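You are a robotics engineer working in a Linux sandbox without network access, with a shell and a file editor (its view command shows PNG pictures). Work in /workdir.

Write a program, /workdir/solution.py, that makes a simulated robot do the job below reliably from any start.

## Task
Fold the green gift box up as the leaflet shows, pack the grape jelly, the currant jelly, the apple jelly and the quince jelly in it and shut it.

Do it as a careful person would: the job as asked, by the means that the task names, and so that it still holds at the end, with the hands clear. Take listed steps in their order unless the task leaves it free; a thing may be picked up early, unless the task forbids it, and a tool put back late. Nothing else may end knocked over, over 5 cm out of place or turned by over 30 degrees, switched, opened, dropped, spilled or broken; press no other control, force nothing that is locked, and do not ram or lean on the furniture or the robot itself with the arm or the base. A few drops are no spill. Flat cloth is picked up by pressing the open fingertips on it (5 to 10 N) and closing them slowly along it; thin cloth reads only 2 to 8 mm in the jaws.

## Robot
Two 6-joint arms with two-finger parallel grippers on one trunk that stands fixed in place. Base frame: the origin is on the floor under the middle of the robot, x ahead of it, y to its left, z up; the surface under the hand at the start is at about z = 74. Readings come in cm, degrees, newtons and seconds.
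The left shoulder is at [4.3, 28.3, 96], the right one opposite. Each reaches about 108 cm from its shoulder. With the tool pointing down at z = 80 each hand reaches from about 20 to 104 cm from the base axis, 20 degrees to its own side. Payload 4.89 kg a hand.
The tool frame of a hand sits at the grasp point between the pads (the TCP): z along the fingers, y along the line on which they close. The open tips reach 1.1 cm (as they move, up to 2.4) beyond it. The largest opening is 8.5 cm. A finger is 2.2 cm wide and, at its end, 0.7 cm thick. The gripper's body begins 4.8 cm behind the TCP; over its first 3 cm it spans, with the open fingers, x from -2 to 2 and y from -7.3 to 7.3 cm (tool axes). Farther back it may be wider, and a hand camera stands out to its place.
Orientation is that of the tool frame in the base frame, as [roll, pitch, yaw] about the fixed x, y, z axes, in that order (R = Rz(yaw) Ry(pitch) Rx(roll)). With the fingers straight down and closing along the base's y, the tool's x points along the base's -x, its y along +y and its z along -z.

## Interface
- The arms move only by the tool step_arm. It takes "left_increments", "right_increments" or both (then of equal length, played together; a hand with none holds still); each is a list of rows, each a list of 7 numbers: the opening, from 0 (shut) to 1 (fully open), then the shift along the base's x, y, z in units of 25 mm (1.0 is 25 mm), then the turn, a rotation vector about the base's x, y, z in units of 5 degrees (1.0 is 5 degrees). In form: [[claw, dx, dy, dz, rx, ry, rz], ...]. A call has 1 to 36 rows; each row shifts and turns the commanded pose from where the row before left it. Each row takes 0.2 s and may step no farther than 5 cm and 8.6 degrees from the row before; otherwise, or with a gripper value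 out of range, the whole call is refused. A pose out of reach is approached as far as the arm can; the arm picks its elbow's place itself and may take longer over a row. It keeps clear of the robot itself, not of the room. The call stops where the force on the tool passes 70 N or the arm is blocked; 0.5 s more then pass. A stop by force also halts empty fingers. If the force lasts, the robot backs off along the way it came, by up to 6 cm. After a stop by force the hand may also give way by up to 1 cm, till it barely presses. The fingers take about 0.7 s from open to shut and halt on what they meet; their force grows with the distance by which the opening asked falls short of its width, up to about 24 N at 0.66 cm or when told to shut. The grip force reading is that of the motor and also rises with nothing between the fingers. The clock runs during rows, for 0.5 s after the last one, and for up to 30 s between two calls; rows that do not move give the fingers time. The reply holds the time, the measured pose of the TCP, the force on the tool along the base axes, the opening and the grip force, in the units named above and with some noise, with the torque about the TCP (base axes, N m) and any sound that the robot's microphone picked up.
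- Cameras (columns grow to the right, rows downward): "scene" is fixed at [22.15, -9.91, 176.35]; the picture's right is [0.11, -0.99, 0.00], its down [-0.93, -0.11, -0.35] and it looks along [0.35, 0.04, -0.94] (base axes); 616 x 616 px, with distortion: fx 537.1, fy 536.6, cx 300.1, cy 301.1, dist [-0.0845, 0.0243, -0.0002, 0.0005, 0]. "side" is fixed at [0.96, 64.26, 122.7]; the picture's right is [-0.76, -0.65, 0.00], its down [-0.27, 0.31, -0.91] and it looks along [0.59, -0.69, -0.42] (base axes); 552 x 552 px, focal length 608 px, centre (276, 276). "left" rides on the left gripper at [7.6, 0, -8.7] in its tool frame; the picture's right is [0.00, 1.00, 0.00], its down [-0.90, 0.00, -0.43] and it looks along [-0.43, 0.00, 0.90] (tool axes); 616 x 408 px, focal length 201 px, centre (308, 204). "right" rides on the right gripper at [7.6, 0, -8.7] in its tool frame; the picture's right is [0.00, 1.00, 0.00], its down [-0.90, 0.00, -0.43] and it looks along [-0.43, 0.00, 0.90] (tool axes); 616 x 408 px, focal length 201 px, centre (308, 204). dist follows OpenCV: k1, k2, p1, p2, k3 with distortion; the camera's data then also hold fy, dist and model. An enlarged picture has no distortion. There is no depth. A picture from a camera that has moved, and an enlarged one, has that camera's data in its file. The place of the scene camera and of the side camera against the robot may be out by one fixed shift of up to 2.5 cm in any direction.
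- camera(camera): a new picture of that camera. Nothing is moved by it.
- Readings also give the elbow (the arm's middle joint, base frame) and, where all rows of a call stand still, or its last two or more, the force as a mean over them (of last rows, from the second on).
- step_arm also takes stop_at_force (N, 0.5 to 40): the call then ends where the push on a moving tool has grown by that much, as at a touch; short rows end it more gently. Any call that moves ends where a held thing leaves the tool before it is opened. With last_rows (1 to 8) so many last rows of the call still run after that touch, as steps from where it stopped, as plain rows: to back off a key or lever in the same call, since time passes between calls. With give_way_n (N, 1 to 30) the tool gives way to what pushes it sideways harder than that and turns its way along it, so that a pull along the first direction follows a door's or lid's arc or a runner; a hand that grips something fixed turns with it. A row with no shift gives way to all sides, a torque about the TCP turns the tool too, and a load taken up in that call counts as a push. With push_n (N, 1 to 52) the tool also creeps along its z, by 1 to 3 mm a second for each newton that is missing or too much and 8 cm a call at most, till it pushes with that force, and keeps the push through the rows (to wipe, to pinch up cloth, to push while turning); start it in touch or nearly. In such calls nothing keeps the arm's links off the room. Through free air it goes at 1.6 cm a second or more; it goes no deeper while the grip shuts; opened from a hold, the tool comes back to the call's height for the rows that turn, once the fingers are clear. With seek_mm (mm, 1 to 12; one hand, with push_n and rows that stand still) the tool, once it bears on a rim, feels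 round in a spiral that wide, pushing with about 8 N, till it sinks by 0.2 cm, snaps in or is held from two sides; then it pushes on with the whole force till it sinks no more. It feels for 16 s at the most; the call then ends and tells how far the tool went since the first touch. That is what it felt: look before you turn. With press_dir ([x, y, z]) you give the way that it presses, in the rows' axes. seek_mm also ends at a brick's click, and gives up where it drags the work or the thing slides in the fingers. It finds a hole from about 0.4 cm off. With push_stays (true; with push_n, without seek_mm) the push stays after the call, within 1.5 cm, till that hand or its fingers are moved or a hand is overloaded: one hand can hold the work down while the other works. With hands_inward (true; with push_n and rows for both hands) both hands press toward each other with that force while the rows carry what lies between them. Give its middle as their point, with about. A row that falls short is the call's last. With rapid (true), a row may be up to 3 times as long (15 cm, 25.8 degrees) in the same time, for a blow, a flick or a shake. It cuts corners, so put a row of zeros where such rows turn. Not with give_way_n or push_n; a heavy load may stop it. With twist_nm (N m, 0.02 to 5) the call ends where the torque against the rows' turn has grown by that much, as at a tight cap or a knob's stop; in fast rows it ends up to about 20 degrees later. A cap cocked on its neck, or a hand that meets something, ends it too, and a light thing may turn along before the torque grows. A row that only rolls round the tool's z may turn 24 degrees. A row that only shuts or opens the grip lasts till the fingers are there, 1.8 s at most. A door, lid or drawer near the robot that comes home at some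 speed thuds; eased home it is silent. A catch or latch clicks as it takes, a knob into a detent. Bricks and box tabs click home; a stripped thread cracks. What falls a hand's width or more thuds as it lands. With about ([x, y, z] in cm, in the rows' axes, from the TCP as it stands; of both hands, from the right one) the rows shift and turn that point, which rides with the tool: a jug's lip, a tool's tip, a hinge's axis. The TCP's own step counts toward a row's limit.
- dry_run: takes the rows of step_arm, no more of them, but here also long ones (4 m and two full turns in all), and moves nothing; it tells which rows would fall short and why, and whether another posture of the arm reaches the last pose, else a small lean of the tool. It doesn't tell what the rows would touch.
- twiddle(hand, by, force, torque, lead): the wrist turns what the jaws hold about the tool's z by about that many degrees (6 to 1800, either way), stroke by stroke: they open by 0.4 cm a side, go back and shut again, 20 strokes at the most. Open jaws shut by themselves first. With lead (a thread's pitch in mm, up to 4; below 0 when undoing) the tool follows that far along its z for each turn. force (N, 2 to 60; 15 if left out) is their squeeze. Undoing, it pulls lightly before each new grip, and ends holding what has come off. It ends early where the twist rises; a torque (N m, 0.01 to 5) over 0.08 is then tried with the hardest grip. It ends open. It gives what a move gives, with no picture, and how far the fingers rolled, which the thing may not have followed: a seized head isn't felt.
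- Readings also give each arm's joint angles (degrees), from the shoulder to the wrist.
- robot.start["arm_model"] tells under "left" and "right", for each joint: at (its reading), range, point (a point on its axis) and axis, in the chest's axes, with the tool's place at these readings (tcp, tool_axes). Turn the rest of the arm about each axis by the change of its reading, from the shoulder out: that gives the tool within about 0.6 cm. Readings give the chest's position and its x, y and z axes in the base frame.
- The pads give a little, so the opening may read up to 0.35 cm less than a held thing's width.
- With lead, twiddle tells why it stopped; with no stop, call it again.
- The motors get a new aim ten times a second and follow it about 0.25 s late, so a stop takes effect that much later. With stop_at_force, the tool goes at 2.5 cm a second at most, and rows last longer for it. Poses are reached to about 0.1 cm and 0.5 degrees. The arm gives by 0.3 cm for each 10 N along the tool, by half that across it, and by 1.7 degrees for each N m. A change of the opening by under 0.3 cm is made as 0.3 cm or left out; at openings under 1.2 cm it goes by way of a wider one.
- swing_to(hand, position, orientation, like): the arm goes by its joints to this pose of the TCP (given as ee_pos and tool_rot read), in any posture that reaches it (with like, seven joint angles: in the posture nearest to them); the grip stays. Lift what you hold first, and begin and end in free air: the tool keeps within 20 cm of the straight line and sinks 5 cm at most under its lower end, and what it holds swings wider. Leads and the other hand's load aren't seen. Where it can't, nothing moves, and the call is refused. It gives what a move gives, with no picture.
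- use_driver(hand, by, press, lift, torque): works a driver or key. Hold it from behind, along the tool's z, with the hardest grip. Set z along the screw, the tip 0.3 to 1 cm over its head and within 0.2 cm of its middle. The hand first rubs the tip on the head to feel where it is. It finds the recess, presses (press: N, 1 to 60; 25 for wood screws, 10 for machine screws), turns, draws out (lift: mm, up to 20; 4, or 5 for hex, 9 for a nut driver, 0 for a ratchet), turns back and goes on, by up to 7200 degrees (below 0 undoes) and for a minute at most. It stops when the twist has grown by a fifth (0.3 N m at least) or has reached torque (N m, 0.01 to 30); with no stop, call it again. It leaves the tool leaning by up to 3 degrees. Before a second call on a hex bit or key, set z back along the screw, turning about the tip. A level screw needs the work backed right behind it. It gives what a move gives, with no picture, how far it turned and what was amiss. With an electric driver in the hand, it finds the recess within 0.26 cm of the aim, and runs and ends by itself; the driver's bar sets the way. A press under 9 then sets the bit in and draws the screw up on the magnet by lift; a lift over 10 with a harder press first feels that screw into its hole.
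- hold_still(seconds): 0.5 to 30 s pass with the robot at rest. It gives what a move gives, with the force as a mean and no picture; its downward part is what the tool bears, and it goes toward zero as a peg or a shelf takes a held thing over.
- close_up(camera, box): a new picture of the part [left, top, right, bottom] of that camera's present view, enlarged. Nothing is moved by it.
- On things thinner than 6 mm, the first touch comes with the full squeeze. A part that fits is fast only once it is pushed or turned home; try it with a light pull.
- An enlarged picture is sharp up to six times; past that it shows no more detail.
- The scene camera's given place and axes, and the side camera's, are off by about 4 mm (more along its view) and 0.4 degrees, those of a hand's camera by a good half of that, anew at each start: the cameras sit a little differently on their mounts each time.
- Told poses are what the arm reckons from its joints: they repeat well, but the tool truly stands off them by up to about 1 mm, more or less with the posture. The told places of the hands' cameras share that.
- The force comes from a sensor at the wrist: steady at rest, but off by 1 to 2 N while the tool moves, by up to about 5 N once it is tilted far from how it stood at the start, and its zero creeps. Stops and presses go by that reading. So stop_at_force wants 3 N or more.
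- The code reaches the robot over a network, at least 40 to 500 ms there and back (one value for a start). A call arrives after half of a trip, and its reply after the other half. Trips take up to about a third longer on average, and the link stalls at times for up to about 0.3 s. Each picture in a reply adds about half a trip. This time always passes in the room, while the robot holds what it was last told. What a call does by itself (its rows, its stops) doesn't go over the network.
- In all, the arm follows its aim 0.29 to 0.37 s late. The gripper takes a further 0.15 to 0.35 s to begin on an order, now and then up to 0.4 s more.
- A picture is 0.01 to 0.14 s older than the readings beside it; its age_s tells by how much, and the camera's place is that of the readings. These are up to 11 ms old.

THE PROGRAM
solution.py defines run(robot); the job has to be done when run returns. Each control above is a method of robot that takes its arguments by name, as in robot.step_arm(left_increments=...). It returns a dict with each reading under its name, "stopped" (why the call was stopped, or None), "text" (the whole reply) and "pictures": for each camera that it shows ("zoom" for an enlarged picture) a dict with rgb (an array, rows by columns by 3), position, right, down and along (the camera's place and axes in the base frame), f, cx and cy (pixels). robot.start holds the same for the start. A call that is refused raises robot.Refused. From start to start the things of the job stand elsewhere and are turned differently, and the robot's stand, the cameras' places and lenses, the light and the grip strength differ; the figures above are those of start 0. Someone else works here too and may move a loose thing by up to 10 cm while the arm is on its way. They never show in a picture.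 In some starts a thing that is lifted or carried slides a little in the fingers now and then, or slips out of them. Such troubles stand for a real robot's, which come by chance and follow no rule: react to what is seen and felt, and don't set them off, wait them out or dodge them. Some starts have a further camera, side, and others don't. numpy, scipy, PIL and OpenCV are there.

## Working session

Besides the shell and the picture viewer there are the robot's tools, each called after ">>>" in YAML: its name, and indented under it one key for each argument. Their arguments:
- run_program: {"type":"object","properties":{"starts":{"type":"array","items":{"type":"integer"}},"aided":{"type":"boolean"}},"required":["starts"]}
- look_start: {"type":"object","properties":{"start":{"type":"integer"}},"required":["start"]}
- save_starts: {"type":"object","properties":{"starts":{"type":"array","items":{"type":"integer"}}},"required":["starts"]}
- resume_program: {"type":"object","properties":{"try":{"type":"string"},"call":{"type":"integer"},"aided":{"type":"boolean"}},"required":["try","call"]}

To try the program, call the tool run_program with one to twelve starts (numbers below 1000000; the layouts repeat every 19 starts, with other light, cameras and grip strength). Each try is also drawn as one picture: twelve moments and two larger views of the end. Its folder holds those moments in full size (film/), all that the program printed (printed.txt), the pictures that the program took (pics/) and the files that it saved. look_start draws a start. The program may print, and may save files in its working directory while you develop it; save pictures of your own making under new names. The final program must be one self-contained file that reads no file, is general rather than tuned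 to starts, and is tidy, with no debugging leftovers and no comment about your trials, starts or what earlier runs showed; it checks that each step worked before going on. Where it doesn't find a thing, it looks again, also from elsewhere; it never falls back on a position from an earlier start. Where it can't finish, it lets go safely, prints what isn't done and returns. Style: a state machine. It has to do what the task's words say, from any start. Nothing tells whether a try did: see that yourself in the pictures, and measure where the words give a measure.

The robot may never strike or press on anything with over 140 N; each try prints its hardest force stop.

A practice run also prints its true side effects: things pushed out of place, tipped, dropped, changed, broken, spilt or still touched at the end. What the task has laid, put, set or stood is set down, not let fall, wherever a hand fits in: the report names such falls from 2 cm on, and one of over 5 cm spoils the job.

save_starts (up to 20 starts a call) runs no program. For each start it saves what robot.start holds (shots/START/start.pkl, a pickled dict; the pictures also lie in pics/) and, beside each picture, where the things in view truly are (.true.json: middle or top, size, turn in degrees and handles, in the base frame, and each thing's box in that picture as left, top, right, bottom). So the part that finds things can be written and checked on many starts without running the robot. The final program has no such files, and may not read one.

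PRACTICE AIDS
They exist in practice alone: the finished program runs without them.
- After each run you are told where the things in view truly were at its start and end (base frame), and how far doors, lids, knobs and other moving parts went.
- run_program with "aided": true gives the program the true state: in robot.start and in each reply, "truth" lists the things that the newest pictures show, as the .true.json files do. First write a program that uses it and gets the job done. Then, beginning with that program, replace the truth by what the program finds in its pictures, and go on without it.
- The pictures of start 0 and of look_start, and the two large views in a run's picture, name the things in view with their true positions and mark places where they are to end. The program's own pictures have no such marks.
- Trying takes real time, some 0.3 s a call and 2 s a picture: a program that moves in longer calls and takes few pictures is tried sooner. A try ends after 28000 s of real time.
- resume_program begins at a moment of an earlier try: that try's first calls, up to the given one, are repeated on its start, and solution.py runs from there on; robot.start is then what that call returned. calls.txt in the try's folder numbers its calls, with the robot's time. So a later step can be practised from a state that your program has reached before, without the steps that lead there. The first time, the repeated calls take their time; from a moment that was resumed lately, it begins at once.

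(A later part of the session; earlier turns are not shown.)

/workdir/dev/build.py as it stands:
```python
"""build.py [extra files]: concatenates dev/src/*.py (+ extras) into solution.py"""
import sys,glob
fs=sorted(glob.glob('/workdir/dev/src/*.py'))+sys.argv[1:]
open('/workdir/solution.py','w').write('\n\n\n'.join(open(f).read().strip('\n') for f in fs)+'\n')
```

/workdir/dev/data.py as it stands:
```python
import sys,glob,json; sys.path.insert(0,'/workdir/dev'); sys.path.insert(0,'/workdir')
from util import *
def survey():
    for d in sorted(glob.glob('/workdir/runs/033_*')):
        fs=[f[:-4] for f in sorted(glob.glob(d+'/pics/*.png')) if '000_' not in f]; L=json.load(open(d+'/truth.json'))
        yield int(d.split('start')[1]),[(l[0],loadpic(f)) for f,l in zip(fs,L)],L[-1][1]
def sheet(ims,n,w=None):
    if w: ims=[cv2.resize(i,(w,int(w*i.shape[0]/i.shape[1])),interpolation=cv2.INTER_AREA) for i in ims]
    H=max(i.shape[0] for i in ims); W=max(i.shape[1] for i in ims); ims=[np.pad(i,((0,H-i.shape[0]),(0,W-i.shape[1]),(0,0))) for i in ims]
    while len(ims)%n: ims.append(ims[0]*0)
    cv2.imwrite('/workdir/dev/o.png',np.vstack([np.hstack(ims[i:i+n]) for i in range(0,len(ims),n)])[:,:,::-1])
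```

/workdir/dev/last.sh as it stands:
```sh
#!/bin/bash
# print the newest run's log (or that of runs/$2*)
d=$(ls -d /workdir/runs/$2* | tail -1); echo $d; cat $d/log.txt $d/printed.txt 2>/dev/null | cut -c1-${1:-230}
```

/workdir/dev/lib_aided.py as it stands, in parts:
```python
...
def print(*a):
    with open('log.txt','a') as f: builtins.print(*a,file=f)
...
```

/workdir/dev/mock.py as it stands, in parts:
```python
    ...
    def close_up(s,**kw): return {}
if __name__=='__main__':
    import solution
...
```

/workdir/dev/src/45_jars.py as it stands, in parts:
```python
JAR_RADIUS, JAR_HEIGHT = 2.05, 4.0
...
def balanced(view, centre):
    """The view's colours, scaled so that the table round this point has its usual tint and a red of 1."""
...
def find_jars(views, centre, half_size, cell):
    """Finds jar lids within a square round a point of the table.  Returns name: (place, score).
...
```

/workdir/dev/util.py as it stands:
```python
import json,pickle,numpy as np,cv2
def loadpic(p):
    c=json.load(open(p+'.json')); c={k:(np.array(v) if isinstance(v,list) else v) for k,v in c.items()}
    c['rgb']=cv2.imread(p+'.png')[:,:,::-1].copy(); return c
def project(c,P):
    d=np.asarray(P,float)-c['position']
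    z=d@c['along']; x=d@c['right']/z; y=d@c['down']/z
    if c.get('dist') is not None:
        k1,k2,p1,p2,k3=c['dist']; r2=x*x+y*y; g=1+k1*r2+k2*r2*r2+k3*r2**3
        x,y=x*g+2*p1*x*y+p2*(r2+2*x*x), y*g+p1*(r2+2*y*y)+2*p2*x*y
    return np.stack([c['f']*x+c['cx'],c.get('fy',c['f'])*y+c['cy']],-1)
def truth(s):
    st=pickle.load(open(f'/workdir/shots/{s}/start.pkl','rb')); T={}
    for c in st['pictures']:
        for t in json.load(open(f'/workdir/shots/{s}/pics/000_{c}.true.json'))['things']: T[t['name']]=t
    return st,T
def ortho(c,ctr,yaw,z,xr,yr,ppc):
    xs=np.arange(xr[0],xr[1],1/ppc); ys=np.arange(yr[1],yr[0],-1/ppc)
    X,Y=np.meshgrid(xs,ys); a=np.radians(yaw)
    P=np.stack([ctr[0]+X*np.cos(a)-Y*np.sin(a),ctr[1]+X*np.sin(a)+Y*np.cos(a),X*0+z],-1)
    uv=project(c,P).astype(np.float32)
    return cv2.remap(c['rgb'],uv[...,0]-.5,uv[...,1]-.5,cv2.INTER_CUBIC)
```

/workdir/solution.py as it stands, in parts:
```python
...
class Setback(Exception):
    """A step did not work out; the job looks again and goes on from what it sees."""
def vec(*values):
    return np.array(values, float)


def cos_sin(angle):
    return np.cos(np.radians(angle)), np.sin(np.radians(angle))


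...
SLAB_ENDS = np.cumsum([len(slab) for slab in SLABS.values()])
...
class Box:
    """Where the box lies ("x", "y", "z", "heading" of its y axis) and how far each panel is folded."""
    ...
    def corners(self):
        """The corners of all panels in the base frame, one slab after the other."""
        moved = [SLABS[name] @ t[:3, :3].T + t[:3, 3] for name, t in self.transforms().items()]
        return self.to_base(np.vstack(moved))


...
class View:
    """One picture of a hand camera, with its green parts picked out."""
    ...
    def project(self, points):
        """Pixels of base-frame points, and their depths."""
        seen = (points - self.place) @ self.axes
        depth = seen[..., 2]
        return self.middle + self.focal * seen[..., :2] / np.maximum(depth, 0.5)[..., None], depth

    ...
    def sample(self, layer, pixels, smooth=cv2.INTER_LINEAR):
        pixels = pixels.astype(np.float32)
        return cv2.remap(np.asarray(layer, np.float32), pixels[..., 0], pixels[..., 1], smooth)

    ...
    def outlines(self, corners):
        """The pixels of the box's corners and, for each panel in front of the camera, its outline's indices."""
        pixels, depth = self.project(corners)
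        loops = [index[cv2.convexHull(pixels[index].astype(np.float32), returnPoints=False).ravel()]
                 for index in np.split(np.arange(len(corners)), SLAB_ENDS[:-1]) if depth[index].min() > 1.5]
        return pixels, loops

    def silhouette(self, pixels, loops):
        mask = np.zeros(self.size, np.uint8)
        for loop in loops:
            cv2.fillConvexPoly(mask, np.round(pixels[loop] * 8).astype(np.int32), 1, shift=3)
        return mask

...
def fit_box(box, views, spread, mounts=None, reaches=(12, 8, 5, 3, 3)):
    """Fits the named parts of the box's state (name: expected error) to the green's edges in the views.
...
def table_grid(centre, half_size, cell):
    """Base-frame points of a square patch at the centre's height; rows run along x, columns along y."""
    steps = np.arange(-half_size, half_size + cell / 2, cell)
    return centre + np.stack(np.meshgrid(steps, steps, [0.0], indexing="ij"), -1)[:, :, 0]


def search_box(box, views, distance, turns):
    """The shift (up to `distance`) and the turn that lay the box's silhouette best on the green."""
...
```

View /workdir/dev/o.png

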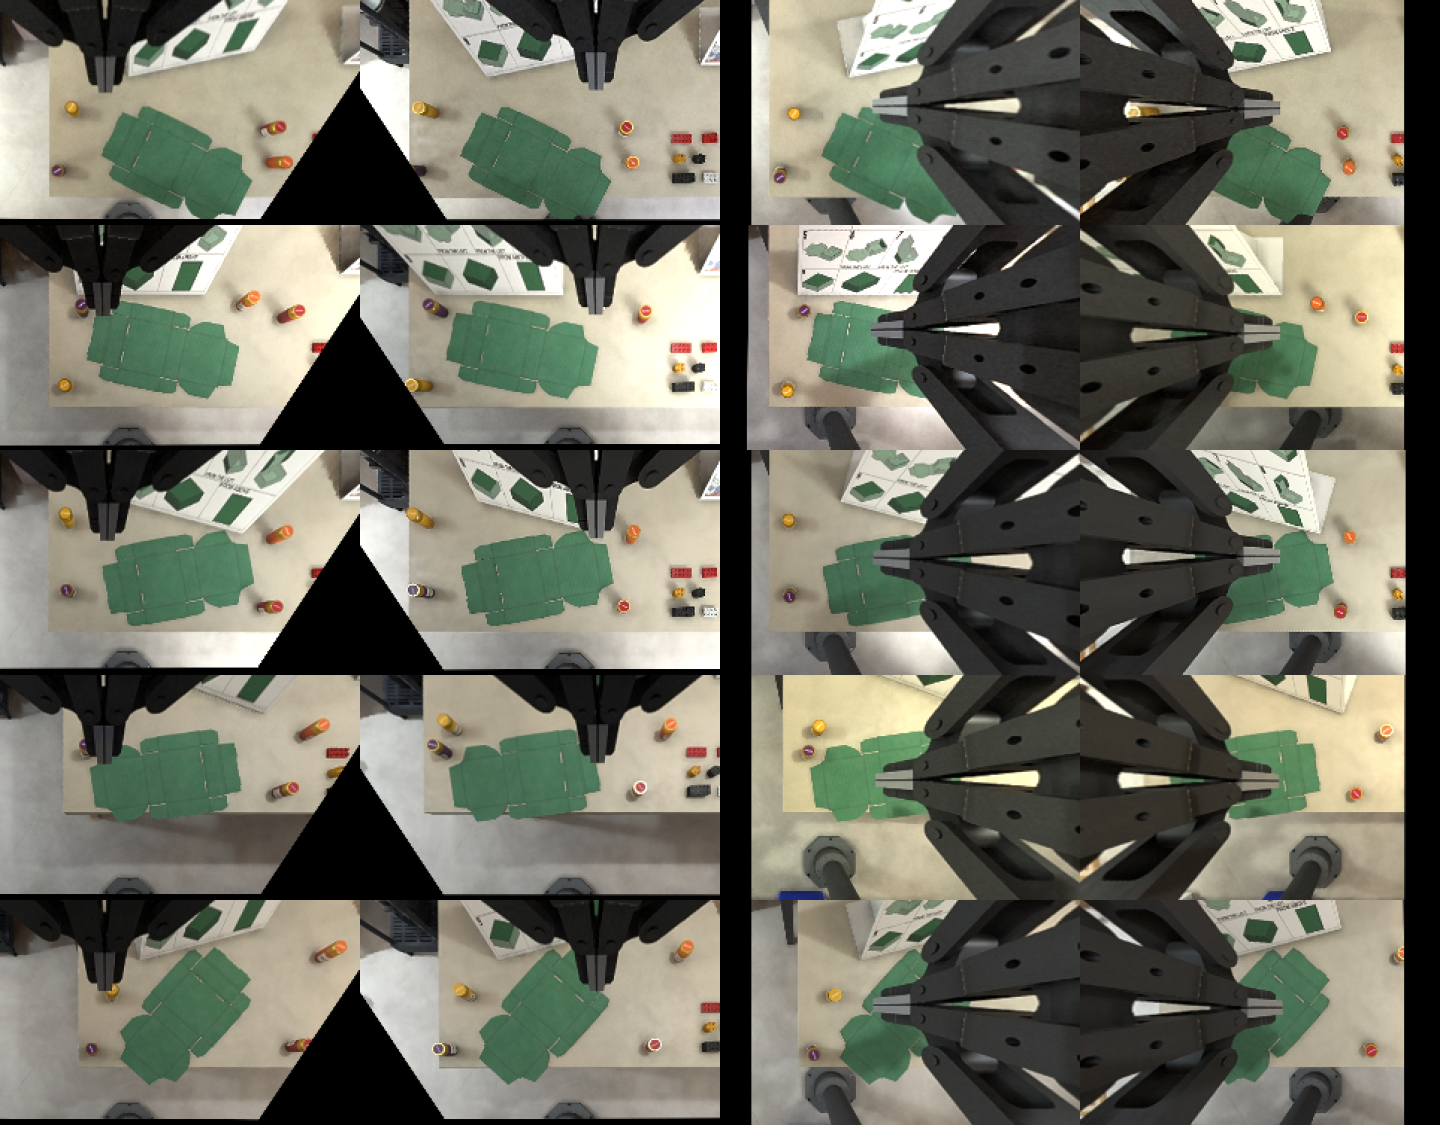

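```bash
cd /workdir; cat dev/e15.py dev/e17.py; for r in 025 026 027; do dev/last.sh 150 $r | tail -22; done; dev/last.sh 170 029 | grep -A1 -E "pinch|tipped|flat|rest"; grep -h -A1 pinch runs/021*/printed.txt runs/022*/printed.txt 2>/dev/null | cut -c1-120
```

```text
def main(robot):
    g=Job(robot); F,L=g.F,g.L
    if not g.mock: g.press(F,20)
    g.ear(L,1,1); g.view(); g.show('ears',g.F)
    g.goto(L,(0,12,8),g.ori(0,(0,30)))
    if not g.mock:
        g.rel(F,(0,0,-.0)); g.press(F,20); g.rel(F,(0,6,0),step=1.5)
    g.goto(F,(0,-12,8),g.ori(0,(0,-30))); g.view(); g.frame()
    g.front_up(); g.roll()
def main(robot):
    g=Job(robot); F,L=g.F,g.L; s=g; g.quiet=('Rbe','Lbe','Rs','Ls'); R=s.ori(-90)
    s.holding={L}
    s.rel(L,(0,-.5,.7)); s.view((-4,-6,2),10); s.frame()
    s.mv(F,s.at((0,-7.05,7),R),s.at((0,-7.05,5.8),R))
    for i in range(10):
        s.rel(F,(0,0,-.2)); s.show('push',F)
        if s.f(F)[2]>40 or 'click' in s.r['text']: break
    print(s.r['text'])
    s.view((-4,-6,2),10)
    s.rel(F,(0,0,3));  s.view((0,-6,4),22); s.show('up',F)
time: 295.4
left_ee_pos: [67.56, -0.91, 81.93]
left_tool_rot: [179.7, 0.1, 94.1]
left_ft_force: [-7.3, 5.3, 35.7]
left_wrist_torque: [0.01, 0.28, -0.02]
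left_width: 0.0
left_gripper_force: 26.8
left_joint angles: [24.6, 45.1, 0.0, 75.5, 120.9, 90.0, -61.3]
left_elbow: [33.1, 28.8, 126.0]
right_ee_pos: [68.49, -14.78, 76.35]
right_tool_rot: [146.4, 0.8, -177.0]
right_ft_force: [0.8, 2.0, 24.7]
right_wrist_torque: [0.26, -0.27, -0.18]
right_width: 0.0
right_gripper_force: 30.2
right_joint angles: [0.4, 42.6, 0.0, 99.0, 140.6, 56.4, -3.1]
right_elbow: [34.71, -41.09, 127.3]
left joints allow a turn about the tool's z of: [110.0, -230.0]
right joints allow a turn about the tool's z of: [170.0, -170.0]
chest position: [-0.12, 0.04, 95.99]
chest axes: [[1.0, 0.0, 0.0015], [0.0, 1.0, -0.0003], [-0.0015, 0.0003, 1.0]]
up  e [ 0.07 -7.03  6.77] F [-0.5  0.   0.6] Fo [ 0.8 -2.  27. ] Rfe=90 fw=90 wt=70 iw=107 | [68.1, -7.9, 74.1] -176.0 t0 t=296.8 
/workdir/runs/026_start9
press  e [0.   4.94 0.35] F [ 4.4 -0.9 36. ] Fo [-2.1  2.   3.1] Rfe=90 fw=90 wt=98 iw=54 | [68.3, -9.1, 74.1] -177.0 t0 t=260.1 
low  e [ 0.02 -3.74  0.6 ] F [0.9 2.9 4.2] Fo [ 4.  -1.5 35.9] Rfe=90 fw=90 wt=98 iw=60 | [68.3, -9.1, 74.1] -177.0 t0 t=261.6 
push  e [ 0.01 -3.95  0.56] F [-0.8  5.6  3.4] Fo [ 4.3 -1.3 36.1] Rfe=90 fw=89 wt=97 iw=62 | [68.3, -9.1, 74.1] -177.0 t0 t=262.7 
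push  e [ 0.01 -3.98  0.57] F [-2.3 12.2  1.8] Fo [ 4.  -1.8 36.4] Rfe=90 fw=89 wt=96 iw=63 | [68.3, -9.0, 74.1] -177.0 t0 t=263.8 
push  e [ 0.03 -4.1   0.58] F [-1.2 16.1 -0.6] Fo [ 1.8 -3.8 35.9] Rfe=90 fw=89 wt=93 iw=68 | [68.3, -9.0, 74.1] -177.0 t0 t=264.9 
push  e [ 0.05 -4.5   0.62] F [-1.1 14.7 -0.7] Fo [ 0.9 -4.9 35.7] Rfe=90 fw=89 wt=84 iw=81 | [68.3, -9.0, 74.1] -177.0 t0 t=266.0 
push  e [ 0.04 -4.85  0.65] F [-1.5 15.2  0.4] Fo [ 1.2 -5.2 35.8] Rfe=90 fw=89 wt=77 iw=92 | [68.3, -9.0, 74.1] -177.0 t0 t=267.1 
push  e [ 0.06 -5.16  0.68] F [-1.5 14.2 -1.4] Fo [ 1.4 -5.8 35.8] Rfe=90 fw=89 wt=72 iw=100 | [68.3, -8.9, 74.1] -177.0 t0 t=268.2 
push  e [ 0.05 -5.55  0.68] F [-0.3 10.6 -0.9] Fo [ 1.3 -6.1 36. ] Rfe=90 fw=90 wt=70 iw=108 | [68.3, -8.9, 74.1] -177.0 t0 t=269.2 
push  e [ 0.06 -5.79  0.69] F [-2.  14.  -1.8] Fo [ 1.3 -6.7 36.2] Rfe=90 fw=90 wt=72 iw=109 | [68.3, -8.9, 74.1] -177.0 t0 t=270.3 
push  e [ 0.13 -5.85  0.73] F [-1.1 19.2 -5.6] Fo [ 2.  -8.2 36.7] Rfe=90 fw=90 wt=72 iw=108 | [68.2, -8.9, 74.2] -177.0 t0 t=271.4 
push  e [ 0.14 -5.97  0.81] F [-0.5 23.2 -6. ] Fo [  1.8 -10.7  36.7] Rfe=90 fw=90 wt=72 iw=108 | [68.2, -8.7, 74.2] -177.0 t0 t=272.5 
push  e [ 0.18 -6.14  0.81] F [-0.7 27.2 -5.7] Fo [  1.6 -14.7  36.9] Rfe=90 fw=90 wt=72 iw=108 bw=1 | [68.2, -8.6, 74.2] -177.0 t1 t=273.6 
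push  e [ 0.23 -6.29  0.88] F [-0.7 31.2 -6.9] Fo [  1.4 -18.5  37.3] Rfe=90 fw=90 wt=72 iw=108 bw=1 | [68.1, -8.4, 74.2] -177.0 t1 t=274.7 
back  e [ 0.02 -5.11  1.08] F [-1.  -0.7  0.2] Fo [  2.2 -13.8  36.2] Rfe=90 Lfe=90 fw=90 wt=76 iw=103 | [68.2, -8.5, 74.1] -177.0 t0 t=276.6 
up  e [ 0.04 -5.1   7.01] F [-0.9 -0.6 -0.4] Fo [  1.5 -13.3  36. ] Rfe=90 Lfe?=90 fw=90 wt=77 iw=102 | [68.2, -8.5, 74.1] -177.0 t0 t=277.9 
/workdir/runs/027_start9
push  e [-0.06 -7.01  5.61] F [-0.  -0.1  0. ] Fo [-0.1 -0.4 19.9] Rfe=90 fw=90 wt=78 iw=102 | [68.1, -8.5, 74.1] -177.0 t0 t=282.8 
push  e [-0.01 -7.04  5.52] F [-0.4  0.   1.9] Fo [-0.3 -0.2 19.8] Rfe=90 fw=90 wt=79 iw=100 | [68.1, -8.5, 74.1] -177.0 t0 t=283.9 
>> ['heard: click, click']
push  e [-0.02 -7.04  5.49] F [-0.1 -0.4  5.7] Fo [-0.4 -0.3 19.4] Rfe=90 fw=90 wt=81 iw=98 | [68.1, -8.5, 74.1] -177.0 t0 t=285.0 {'heard': 'click, c
up  e [ 0.04 -7.05  8.14] F [ 0.1 -0.6 -0.2] Fo [-0.1 -0.1 19.7] Rfe=90 fw=90 wt=81 iw=98 | [68.1, -8.5, 74.1] -177.0 t0 t=286.4 {'heard': 'click, cli
pinch  e [-0.03 -7.09  2.22] F [ 1.2 -0.8  5.6] Fo [1.9 0.2 0.1] Rbe=90 Lbe=90 | [67.6, 1.3, 74.2] -177.0 t0 t=351.1 
0.96
tipped  e [-0.03 -7.31  2.25] F [-1.5  0.1  3. ] Fo [ 2.2 -0.2 -0.5] Rbe=90 Lbe=90 | [67.6, 1.4, 75.0] -177.0 t7 t=352.4 
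under  e [ 0.02 30.56  0.72] F [2.3 0.7 0.1] Fo [-1.4 -1.   4.4] Rbe=90 Lbe=90 | [67.6, 1.3, 75.0] -177.0 t7 t=355.1 
--
rest  e [ 0.05 30.51 11.54] F [ 2.5  0.1 -0.6] Fo [-0.3 -0.7  7.5] Rbe=90 Lbe=90 bw?=84 flap=1 | [67.7, 1.3, 74.2] -177.0 t0 t=373.7 
flat  e [-0.01 17.87  0.48] F [ 0.4 -0.7  2.2] Fo [ 0.4 -0.5  0.1] Rbe=89 Lbe=89 bw=33 flap=1 | [67.7, 0.1, 78.2] -177.0 t33 t=386.4 
pinch  e [8.74 3.54 1.93] F [ 1.5 -0.1 -0.1] Fo [ 0.5 -1.1 -0.4] Rs=89 Ls?=74 Rfe=79 Lfe?=79 | [69.3, -8.9, 74.2] -177.0
0.28
--
pinch  e [-0.18 -6.74  3.07] F [ 3.3  1.1 22.6] Fo [ 0.5  0.7 27.8] Rs=78 Ls=77 Rfe=105 Lfe=106 fw=80 wt=64 iw=24 | [69.
4.76
```

```bash
cd /workdir; dev/last.sh 175 032 | grep -v -E "^(over|down|grip) e .*F" | cut -c1-175 | tail -62
```

```text
/workdir/runs/032_start9
table STOP e [ 0.01 32.52 -0.03] F [ 0.4 -0.1  0.7] Fo [-0.3 -0.5  0.9] bw=33 flap=1 | [67.7, 0.1, 78.2] -177.0 t33 t=393.2 
press  e [ 0.2  17.82  0.3 ] F [-5.3 -3.5 42.1] Fo [ 0.1 -0.1  0. ] bw=33 flap=1 | [67.7, 0.1, 78.2] -177.0 t33 t=397.1 
in  e [ 0.04 31.71 -0.02] F [1.9 9.1 1.2] Fo [-5.4 -3.7 42.2] bw=33 flap=1 | [67.7, 0.1, 78.2] -177.0 t33 t=398.8 
in  e [ 0.04 31.71 -0.01] F [ 0.2 21.5  0.5] Fo [-5.1 -4.2 42.4] bw=33 flap=1 | [67.7, 0.1, 78.2] -177.0 t33 t=400.3 
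arc  e [ 0.05 31.32  1.71] F [ 0.6 18.9  3.5] Fo [-5.3 -4.1 42.2] bw=33 flap=25 | [67.7, 0.1, 78.2] -177.0 t33 t=402.4 
arc  e [ 0.04 27.17  3.71] F [-1.1  3.  -0.7] Fo [-5.1 -3.7 42.3] bw=33 flap=96 | [67.7, 0.1, 78.2] -177.0 t33 t=404.9 
table STOP e [-14.4   21.52  -0.03] F [-0.7  0.6  2.3] Fo [ 3.2 -1.2  5.5] bw=33 flap=54 | [67.7, 0.1, 78.2] -177.0 t33 t=417.7 
press  e [ 0.2  17.8   0.35] F [-3.1 -6.6 43.9] Fo [-0.1  0.1  0.6] bw=33 flap=54 | [67.7, 0.1, 78.2] -177.0 t33 t=421.6 
in  e [-13.53  21.52  -0.03] F [-7.6 -0.3  0.6] Fo [-2.8 -6.8 44.1] bw=33 flap=54 | [67.7, 0.1, 78.2] -177.0 t33 t=423.3 
in  e [-13.5   21.53  -0.  ] F [-21.5  -0.4   1. ] Fo [-1.8 -6.7 45. ] bw=33 flap=54 | [67.7, 0.1, 78.2] -177.0 t33 t=424.8 
arc  e [-13.15  21.6    1.59] F [-19.2   1.6   2.3] Fo [-0.2 -4.6 44.8] bw=33 Lw=22 flap=54 | [67.7, 0.1, 78.2] -177.0 t33 t=426.9 
arc  e [-9.02 21.49  3.5 ] F [-3.7  1.1 -0.4] Fo [-0.6 -4.4 44.3] bw=33 Lw=95 flap=54 | [67.7, 0.1, 78.2] -177.0 t33 t=429.4 
over  e [-6.34 22.99  1.45] F [-1.9  0.7  3.1] Fo [-0.9 -4.4 44.2] bw=33 Lw=158 flap=54 | [67.7, 0.1, 78.2] -177.0 t33 t=434.2 
done  e [-9.3  22.96  7.99] F [-0.3 -0.4 -0.3] Fo [-0.9 -4.4 44.2] bw=33 Lw=95 flap=54 | [67.7, 0.1, 78.2] -177.0 t33 t=445.1 
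table STOP e [14.28 21.54 -0.02] F [1.5 0.4 3. ] Fo [ 1.9 -1.8  5.7] bw=33 Lw=95 flap=54 | [67.7, 0.1, 78.2] -177.0 t33 t=452.9 
press  e [ 0.17 17.87  0.39] F [-2.5 -6.6 43.8] Fo [-0.6  0.4  1.1] bw=33 Lw=95 flap=54 | [67.7, 0.1, 78.2] -177.0 t33 t=456.7 
in  e [13.61 21.51 -0.02] F [10.8 -1.2  6.7] Fo [-3.  -6.4 43. ] bw=33 Lw=95 flap=54 | [67.7, 0.1, 78.2] -177.0 t33 t=458.4 
in  e [13.61 21.51 -0.  ] F [23.1  1.6  9.9] Fo [-3.8 -6.2 42.5] bw=33 Lw=95 flap=54 | [67.7, 0.1, 78.2] -177.0 t33 t=459.9 
arc  e [13.28 21.54  1.65] F [21.8  1.1  2.8] Fo [-3.6 -6.4 43. ] bw=33 Rw=23 Lw=95 flap=54 | [67.7, 0.1, 78.2] -177.0 t33 t=462.0 
arc  e [ 9.17 21.52  3.91] F [3.1 0.2 1.8] Fo [-2.9 -6.8 43.4] bw=33 Rw=94 Lw=95 flap=54 | [67.7, 0.1, 78.2] -177.0 t33 t=464.5 
over  e [ 6.39 23.01  1.43] F [2.8 0.3 2.5] Fo [-2.9 -6.5 43.7] bw=33 Rw=158 Lw=95 flap=54 | [67.7, 0.1, 78.2] -177.0 t33 t=469.3 
done  e [ 9.37 22.99  7.94] F [-0.1  0.5 -1. ] Fo [-2.6 -6.7 44. ] bw=33 Rw=94 Lw=95 flap=54 | [67.7, 0.1, 78.2] -177.0 t33 t=480.2 
free  e [-1.12  8.95 26.82] F [-0.4 -0.8 -0.9] Fo [ 0.2 -0.4  0.1] bw?=33 Rw=94 Lw?=95 flap=54 | [67.7, 0.1, 78.2] -177.0 t33 t=489.4 
grip  e [  1.34 -17.3    0.94] F [-0.4 -0.7  1.2] Fo [-0.2 -0.5 -0.3] bw=33 Rw=94 Lw?=95 flap=54 | [67.7, 0.1, 78.2] -177.0 t33 t=499.9 
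4.08
over  e [ 3.41 -1.34  2.76] F [-1.  -0.4 -0.5] Fo [ 0.1 -0.4 -0.7] bw=35 Rw=94 Lw?=95 flap=54 | [67.6, 1.3, 74.1] -177.0 t0 t=505.3 
down STOP e [ 3.33 -1.37  1.23] F [-1.1 -0.1  0.8] Fo [ 0.3 -0.4 -0.4] bw=35 Rw=94 Lw?=95 flap=54 | [67.6, 1.3, 74.1] -177.0 t0 t=507.4 
grip  e [-16.44  46.09   0.94] F [-0.  -0.4 -0.3] Fo [-0.3 -0.1  0.8] bw?=35 Rw?=94 Lw=95 flap=54 | [67.6, 1.3, 74.1] -177.0 t0 t=525.1 
4.08
over  e [3.41 3.37 2.74] F [ 0.7  0.2 -0.5] Fo [-0.8 -0.7  0.4] bw=35 Rw=94 Lw?=95 flap?=54 | [67.6, 1.3, 74.1] -177.0 t0 t=532.0 
down STOP e [3.4  3.34 1.24] F [-0.3 -0.3  0.8] Fo [-0.8 -0.4  0.5] bw=35 Rw=94 Lw?=95 flap?=54 | [67.7, 1.3, 74.1] -177.0 t0 t=534.0 
grip  e [-12.14 -19.5    0.95] F [-0.5 -0.3  0.5] Fo [-0.2  0.2  0. ] bw?=35 Rw=94 Lw=95 flap=54 | [67.7, 1.3, 74.1] -177.0 t0 t=549.9 
4.04
over  e [-3.34 -1.4   2.78] F [-0.6 -0.4 -0.1] Fo [ 0.   0.1 -0.1] bw=35 Rw?=94 Lw=95 flap=54 | [67.7, 1.3, 74.1] -177.0 t0 t=555.5 
down STOP e [-3.4  -1.38  1.24] F [-0.1 -0.1  1.8] Fo [-0.2 -0.1  0.1] bw=35 Rw?=94 Lw=95 flap=54 | [67.7, 1.3, 74.1] -177.0 t0 t=557.5 
grip  e [-12.71  38.54   0.94] F [0.2 0.2 0.2] Fo [-0.3 -0.3  0.6] bw?=35 Rw=94 Lw=95 flap=54 | [67.7, 1.3, 74.1] -177.0 t0 t=572.8 
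4.08
over  e [-3.46  3.37  2.79] F [-0.2  0.  -1.1] Fo [-0.3 -0.6  0.9] bw=35 Rw?=94 Lw=95 flap?=54 | [67.7, 1.3, 74.1] -177.0 t0 t=579.2 
down STOP e [-3.45  3.34  1.25] F [ 0.3 -0.2  1. ] Fo [-0.6 -0.5  1.1] bw=35 Rw?=94 Lw=95 flap?=54 | [67.7, 1.3, 74.1] -177.0 t0 t=581.3 
up  e [ 0.05  8.38 16.89] F [ 0.4  0.7 -0.2] Fo [-0.2 -1.  -0.4] bw=86 lid=6 Rw=94 Lw=94 flap=54 | [67.7, 1.3, 74.1] -177.0 t0 t=603.4 
lid30  e [ 0.02  2.96 15.14] F [0.5 1.1 1.3] Fo [-0.3 -1.  -0.4] bw=90 lid=29 Rw=94 Lw=94 flap=54 | [67.7, 1.3, 74.1] -177.0 t0 t=606.8 
lid64  e [0.06 2.33 8.34] F [0.4 0.2 1.9] Fo [-0.2 -0.9 -0.6] bw=90 lid=62 Rw=94 Lw=94 flap=54 | [67.7, 1.3, 74.1] -177.0 t0 t=609.4 
ready  e [-0.04 -9.53 10.44] F [-0.2 -0.6  1. ] Fo [0.6 0.5 0.9] bw=90 lid=62 Rw=94 Lw=94 flap=54 | [67.7, 1.3, 74.1] -177.0 t0 t=612.4 
tuck  e [-0.01 -6.67  8.17] F [-0.6 -4.  -0.1] Fo [1.3 3.6 3.2] bw=90 lid=62 Rw=94 Lw=94 flap=107 | [67.7, 1.3, 74.1] -177.0 t0 t=615.0 
in  e [-0.06 -7.15  6.2 ] F [-1.6 -3.5  0.2] Fo [1.6 2.6 4. ] bw=90 lid=73 Rw=94 Lw=94 flap=106 | [67.7, 1.3, 74.1] -177.0 t0 t=617.4 
away  e [0.06 1.79 6.95] F [0.3 2.1 2.2] Fo [ 0.3 -0.4  0.4] bw=90 lid=75 Rw=94 Lw=94 flap=98 | [67.7, 1.3, 74.1] -177.0 t0 t=620.4 
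down  e [ 0.06 -1.44  5.15] F [2.1 2.3 6.8] Fo [ 0.2 -0.2  0.2] bw=90 lid=92 Rw=94 Lw=94 flap=88 | [67.7, 1.3, 74.1] -177.0 t0 t=622.8 
press  e [ 0.06 -1.44  5.15] F [2.1 2.3 6.8] Fo [ 0.2 -0.2  0.2] bw=90 lid=92 Rw=94 Lw=94 flap=88 | [67.7, 1.3, 74.1] -177.0 t0 t=622.8 
rel  e [ 0.1  -1.46  5.81] F [ 0.7  0.1 -0.5] Fo [ 0.3 -0.3  0.3] bw=88 lid=95 Rw=94 Lw=94 flap=85 | [67.7, 1.3, 74.1] -177.0 t0 t=630.7 
rel  e [ 0.09 -1.42  9.89] F [ 0.4 -0.1 -0.9] Fo [ 0.1 -0.4  0.2] bw=88 lid=95 Rw=94 Lw=94 flap=85 | [67.7, 1.3, 74.1] -177.0 t0 t=633.5 
later  e [ 0.09 -1.42  9.89] F [ 0.6 -0.  -0.6] Fo [ 0.5 -0.4  0.2] bw=88 lid=95 Rw=94 Lw=94 flap=85 | [67.7, 1.3, 74.1] -177.0 t0 t=654.5 
```

```bash
cd /workdir; sed -i '/DEBUG/d' dev/src/45_jars.py; cat > dev/src/50_table.py <<'E'
class Table:
    """A map of the table top: how far each point is from its edge and from other things on it."""

    CELL = 0.5

    def __init__(self, views, box, jars):
        grid = table_grid(box.origin, 65.0, self.CELL)
        self.corner = grid[0, 0, :2]
        plain, weight = np.zeros(grid.shape[:2]), np.zeros(grid.shape[:2])
        for view in views:
            rgb = balanced(view, box.origin)
            if rgb is None:
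                continue
            pixels, depth = view.project(grid)
            red, green, blue = cv2.split(view.sample(cv2.GaussianBlur(rgb, (0, 0), 0.8), pixels))
            yellowness = (red + green - 2 * blue) / (red + green + 2 * blue + 0.01)
            beige = (yellowness > 0.045) & (yellowness < 0.125) & (np.abs(red - 1.04 * green) < 0.08 * green)
            slant = np.linalg.norm((grid - view.place)[..., :2], axis=-1) / (view.place[2] - box["z"])
            trust = (view.sample(self._open_part(view, rgb, box, jars), pixels) > 0.99) * (depth > 3) / (1 + slant ** 2)
            plain += trust * (beige & (green < 1.45))
            weight += trust
        patches, _ = ndimage.label(ndimage.binary_opening(plain > 0.5 * weight + 0.01, iterations=3))
        sizes = np.bincount(patches.ravel())[1:]
        if not len(sizes):
            raise Setback("the table top was not made out")
        top = np.argwhere(np.isin(patches, 1 + np.flatnonzero(sizes > 0.15 * sizes.max())))
        hull = cv2.fillConvexPoly(np.zeros(plain.shape, np.uint8), cv2.convexHull(top[:, ::-1].astype(np.int32)), 1)
        covered = np.zeros(plain.shape, np.uint8)
        for slab in np.split(self._cells(box.corners())[:, ::-1], SLAB_ENDS[:-1]):
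            cv2.fillConvexPoly(covered, cv2.convexHull(slab.astype(np.int32)), 1)
        for place in jars:
            cv2.circle(covered, tuple(self._cells(place)[::-1].tolist()), int(JAR_RADIUS / self.CELL) + 2, 1, -1)
        taken = (plain < 0.4 * weight + 0.01) & ~ndimage.binary_dilation(covered, iterations=3)
        (first_row, first_column), last_column = top.min(0), top[:, 1].max()
        taken[:first_row + 4] = taken[:, :first_column + 4] = taken[:, last_column - 3:] = False
        taken = ndimage.binary_opening(taken, np.ones((3, 3)))
        self._from_edge, self._from_things = self._signed_distance(hull > 0), self._signed_distance(~taken)

    @staticmethod
    def _open_part(view, rgb, box, jars):
        """The part of a picture that is not hidden by the gripper, the box or a jar."""
        dark, _ = ndimage.label(rgb.max(-1) < 0.4)
        own = np.isin(dark, dark[-1][dark[-1] > 0])
        hidden = view.silhouette(*view.outlines(box.corners()))
        ring = [(*(JAR_RADIUS * vec(*cos_sin(angle))), z) for angle in range(0, 360, 30) for z in (0, JAR_HEIGHT)]
        for place in jars:
            pixels, depth = view.project(place + np.array(ring))
            if depth.min() > 3:
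                cv2.fillConvexPoly(hidden, cv2.convexHull(pixels.astype(np.int32)), 1)
        return ~(ndimage.binary_dilation(own, iterations=8) | ndimage.binary_dilation(hidden, iterations=3))

    def _signed_distance(self, inside):
        return (ndimage.distance_transform_edt(inside) - ndimage.distance_transform_edt(~inside)) * self.CELL

    def _cells(self, points):
        return np.round((points[..., :2] - self.corner) / self.CELL).astype(int)

    def _look_up(self, layer, points):
        cells = np.clip(self._cells(points), 0, len(layer) - 1)
        return layer[cells[..., 0], cells[..., 1]]

    def from_edge(self, points):
        return self._look_up(self._from_edge, points)

    def from_things(self, points):
        return self._look_up(self._from_things, points)
E
python dev/build.py; cat > dev/t3.py <<'E'
from data import *
import solution as S, time, pickle
ims=[]
def draw(tb,box,J,n):
    g=S.table_grid(np.array([70,-8,74.]),56,.3)[62:-62]
    im=np.zeros(g.shape[:2]+(3,),np.uint8); im[tb.from_edge(g)>0]=(190,180,150); im[tb.from_things(g)<0]=(200,60,60)
    px=lambda p:np.round((p[...,:2]-g[0,0,:2])/.3).astype(np.int32)[...,::-1]
    for s in np.split(box.corners(),S.SLAB_ENDS[:-1]): cv2.fillConvexPoly(im,cv2.convexHull(px(s)),(60,130,80))
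    for p in J: cv2.circle(im,tuple(px(p).tolist()),7,(250,200,0),-1)
    im=im[::-1,::-1].copy(); cv2.putText(im,str(n),(3,18),0,.6,(255,255,0),2); return im
if __name__=='__main__':
  for n,P,T in survey():
    d=glob.glob(f'/workdir/runs/033_start{n}')[0]
    V=[S.View(h,c) for h,c in P[:6]]+[S.View(h,loadpic(f'{d}/pics/000_{h}')) for h in S.HANDS]
    box=S.search_box(S.Box(dict(x=70,y=0,z=74,heading=0)),V[:4],25,range(0,360,5))
    box,sup,sd=S.fit_box(box,V,dict(x=3,y=3,heading=5))
    M={h:np.zeros(6) for h in S.HANDS}
    box,sup2,sd=S.fit_box(box,V,dict(x=3,y=3,heading=5,z=.01),M,(5,3,3,3))
    J=[p for p,s in S.find_jars(V,np.array([66,-5,74.]),55,.25).values()]
    t=time.time(); tb=S.Table(V,box,J); print(n,len(J),round(time.time()-t,1))
    ims.append(draw(tb,box,J,n))
  sheet(ims,4)
E
cd dev; python t3.py
```

```text
19 4 0.2
20 4 0.2
24 4 0.2
25 4 0.2
27 4 0.2
31 4 0.2
33 4 0.2
37 4 0.2
```

View /workdir/dev/o.png

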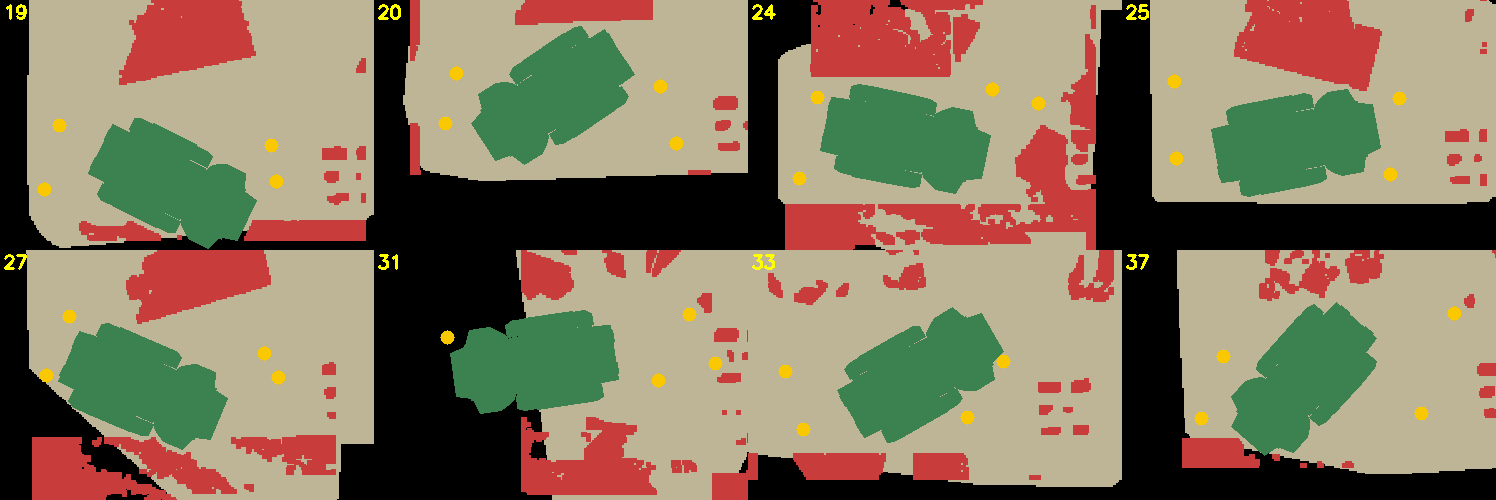

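```bash
cd /workdir/dev; cat > t4.py <<'E'
from data import *
import solution as S, time, pickle
from scipy import ndimage
ims=[]
for n,P,T in survey():
    d=glob.glob(f'/workdir/runs/033_start{n}')[0]
    V=[S.View(h,c) for h,c in P[:6]]+[S.View(h,loadpic(f'{d}/pics/000_{h}')) for h in S.HANDS]
    box=S.search_box(S.Box(dict(x=70,y=0,z=74,heading=0)),V[:4],25,range(0,360,5))
    box,sup,sd=S.fit_box(box,V,dict(x=3,y=3,heading=5))
    M={h:np.zeros(6) for h in S.HANDS}
    box,sup2,sd=S.fit_box(box,V,dict(x=3,y=3,heading=5,z=.01),M,(5,3,3,3))
    J=[np.array([*T[k+' jelly']['centre'][:2],74]) for k in S.LID_HUES]
    grid=S.table_grid(np.array([70,-8,74.]),56,.5)[37:-37]
    G=W=0
    for v in V:
        rgb=S.balanced(v,box.origin); px,depth=v.project(grid)
        L=cv2.GaussianBlur(np.log(v.sample(cv2.GaussianBlur(rgb,(0,0),.7),px)+.1),(0,0),.7)
        g=np.abs(L-cv2.GaussianBlur(L,(0,0),2.)).max(-1)
        slant=np.linalg.norm((grid-v.place)[...,:2],axis=-1)/(v.place[2]-74)
        w=ndimage.binary_erosion((v.sample(S.Table._open_part(v,rgb,box,J),px)>.99)*(depth>3),iterations=4,border_value=1)/(1+slant**2)
        G=G+w*np.minimum(g,.08); W=W+w
    g=G/(W+1e-6)
    im=cv2.applyColorMap(np.clip(g/.06*255,0,255).astype(np.uint8),cv2.COLORMAP_INFERNO)[...,::-1].copy(); im[W==0]=(0,90,160)
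    im=cv2.resize(im[::-1,::-1],None,fx=1.66,fy=1.66); cv2.putText(im,str(n),(3,18),0,.6,(255,255,0),2); ims.append(im)
sheet(ims,4)
E
python t4.py
```

```text
(no output)
```

View /workdir/dev/o.png

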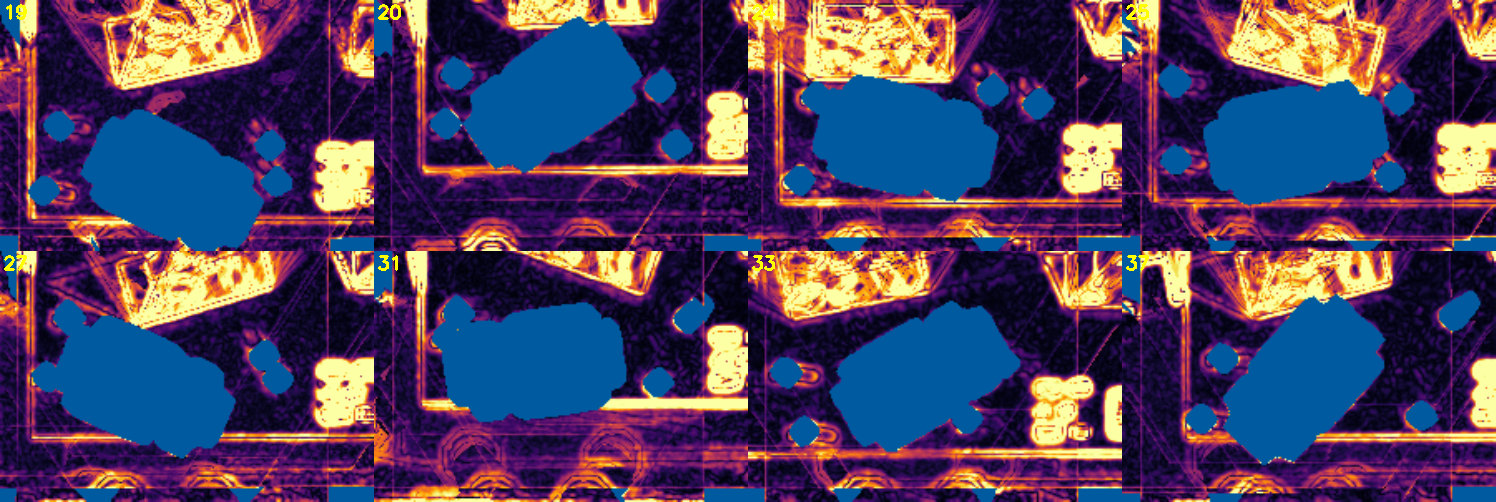

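```bash
cd /workdir; cat > dev/src/50_table.py <<'E'
class Table:
    """A map of the table top: how far each point is from its edges and from other things on it.

    The top is plain, so whatever shows as an edge in most views, laid onto its plane, is either one
    of its own straight edges or a thing that stands on it.
    """

    CELL = 0.5

    def __init__(self, views, box, jars):
        self.centre = box.origin
        grid = table_grid(self.centre, 65.0, self.CELL)
        self.corner = grid[0, 0, :2]
        edginess, weight = np.zeros(grid.shape[:2]), np.zeros(grid.shape[:2])
        for view in views:
            rgb = balanced(view, self.centre)
            if rgb is None:
                continue
            pixels, depth = view.project(grid)
            shade = np.log(view.sample(cv2.GaussianBlur(rgb, (0, 0), 0.7), pixels) + 0.1)
            contrast = np.hypot(*np.gradient(shade, axis=(0, 1))).max(-1)
            slant = np.linalg.norm((grid - view.place)[..., :2], axis=-1) / (view.place[2] - box["z"])
            seen = (view.sample(self._open_part(view, rgb, box, jars), pixels) > 0.99) & (depth > 3)
            trust = ndimage.binary_erosion(seen, np.ones((3, 3))) / (1 + slant ** 2)
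            edginess += trust * np.minimum(contrast / 0.06, 1)
            weight += trust
        edginess = np.where(weight > 0, edginess / np.maximum(weight, 1e-6), np.nan)
        self.edges = []
        for heading, half_length in ((180, 45), (90, 30), (-90, 30)):
            self._find_edge(edginess, heading, half_length)
        taken = (edginess > 0.6) & (self.from_edge(grid) > 2.5)
        for place in jars:
            taken &= np.linalg.norm(grid - place, axis=-1) > JAR_RADIUS + 3.5
        taken = ndimage.binary_fill_holes(ndimage.binary_closing(taken, iterations=3))
        taken = ndimage.binary_opening(taken, np.ones((3, 3)))
        self.distance = (ndimage.distance_transform_edt(~taken) - ndimage.distance_transform_edt(taken)) * self.CELL

    @staticmethod
    def _open_part(view, rgb, box, jars):
        """The part of a picture that is not hidden by the gripper, the box or a jar."""
        dark, _ = ndimage.label(rgb.max(-1) < 0.4)
        own = np.isin(dark, dark[-1][dark[-1] > 0])
        hidden = view.silhouette(*view.outlines(box.corners()))
        ring = [(*(JAR_RADIUS * vec(*cos_sin(angle))), z) for angle in range(0, 360, 30) for z in (0, JAR_HEIGHT)]
        for place in jars:
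            pixels, depth = view.project(place + np.array(ring))
            if depth.min() > 3:
                cv2.fillConvexPoly(hidden, cv2.convexHull(pixels.astype(np.int32)), 1)
        return ~(ndimage.binary_dilation(own, iterations=8) | ndimage.binary_dilation(hidden, iterations=3))

    def _find_edge(self, edginess, heading, half_length):
        """Adds the longest unbroken line that lies about in this direction from the centre, if there is one."""
        best, distances = (0.4, None), np.arange(4.0, 62.0, self.CELL)
        for angle in np.arange(heading - 10, heading + 10.1, 0.5):
            c, s = cos_sin(angle)
            along = np.arange(-half_length, half_length, 1.0)[:, None] * vec(-s, c, 0)
            points = self.centre + distances[:, None, None] * vec(c, s, 0) + along
            values = np.where(self.from_edge(points) > 0, self._look_up(edginess, points), np.nan)
            known = np.isfinite(values).sum(1)
            weakest = np.sort(values, 1)[np.arange(len(values)), known // 4]
            merit = np.where(known > 20, 0.5 * weakest + 0.5 * np.nansum(values, 1) / np.maximum(known, 1), 0)
            if merit.max() > best[0]:
                best = (merit.max(), (vec(c, s, 0), distances[merit.argmax()]))
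        DEBUG.append((heading,best))
        if best[1]:
            self.edges.append(best[1])

    def _look_up(self, layer, points):
        cells = np.clip(np.round((points[..., :2] - self.corner) / self.CELL).astype(int), 0, len(layer) - 1)
        return layer[cells[..., 0], cells[..., 1]]

    def from_edge(self, points):
        inside = np.full(points.shape[:-1], 99.0)
        for outward, distance in self.edges:
            inside = np.minimum(inside, distance - (points - self.centre) @ outward)
        return inside

    def from_things(self, points):
        return self._look_up(self.distance, points)
DEBUG=[]
E
python dev/build.py; cd dev; sed -i 's/print(n,len(J),round(time.time()-t,1))/print(n,len(J),round(time.time()-t,1),[(h,round(b[0],2),b[1] and (b[1][0][:2].round(2).tolist(),b[1][1])) for h,b in S.DEBUG]); S.DEBUG.clear()/' t3.py; python t3.py | sed 's/np.float64//g'
```

```text
19 4 0.3 [(180, (0.87), ([-1.0, 0.0], (13.5))), (90, (1.0), ([0.0, 1.0], (37.0))), (-90, (0.49), ([-0.17, -0.99], (61.5)))]
20 4 0.3 [(180, (0.95), ([-1.0, 0.0], (25.0))), (90, (0.97), ([0.0, 1.0], (44.5))), (-90, 0.4, None)]
24 4 0.3 [(180, (0.86), ([-1.0, 0.0], (20.0))), (90, (0.93), ([0.0, 1.0], (32.0))), (-90, (0.56), ([0.16, -0.99], (15.5)))]
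25 4 0.3 [(180, (0.84), ([-1.0, 0.0], (17.5))), (90, (0.89), ([0.0, 1.0], (37.0))), (-90, (0.53), ([0.17, -0.99], (29.0)))]
27 4 0.3 [(180, (0.73), ([-1.0, -0.01], (17.5))), (90, (0.88), ([0.0, 1.0], (28.5))), (-90, (0.46), ([0.17, -0.98], (15.5)))]
31 4 0.3 [(180, (0.96), ([-1.0, 0.0], (12.5))), (90, (0.95), ([0.0, 1.0], (40.0))), (-90, (0.4), ([-0.17, -0.98], (58.0)))]
33 4 0.3 [(180, (0.89), ([-1.0, 0.0], (21.0))), (90, (0.99), ([-0.01, 1.0], (47.5))), (-90, 0.4, None)]
37 4 0.3 [(180, (0.92), ([-1.0, -0.01], (21.5))), (90, (0.89), ([0.0, 1.0], (39.5))), (-90, 0.4, None)]
```

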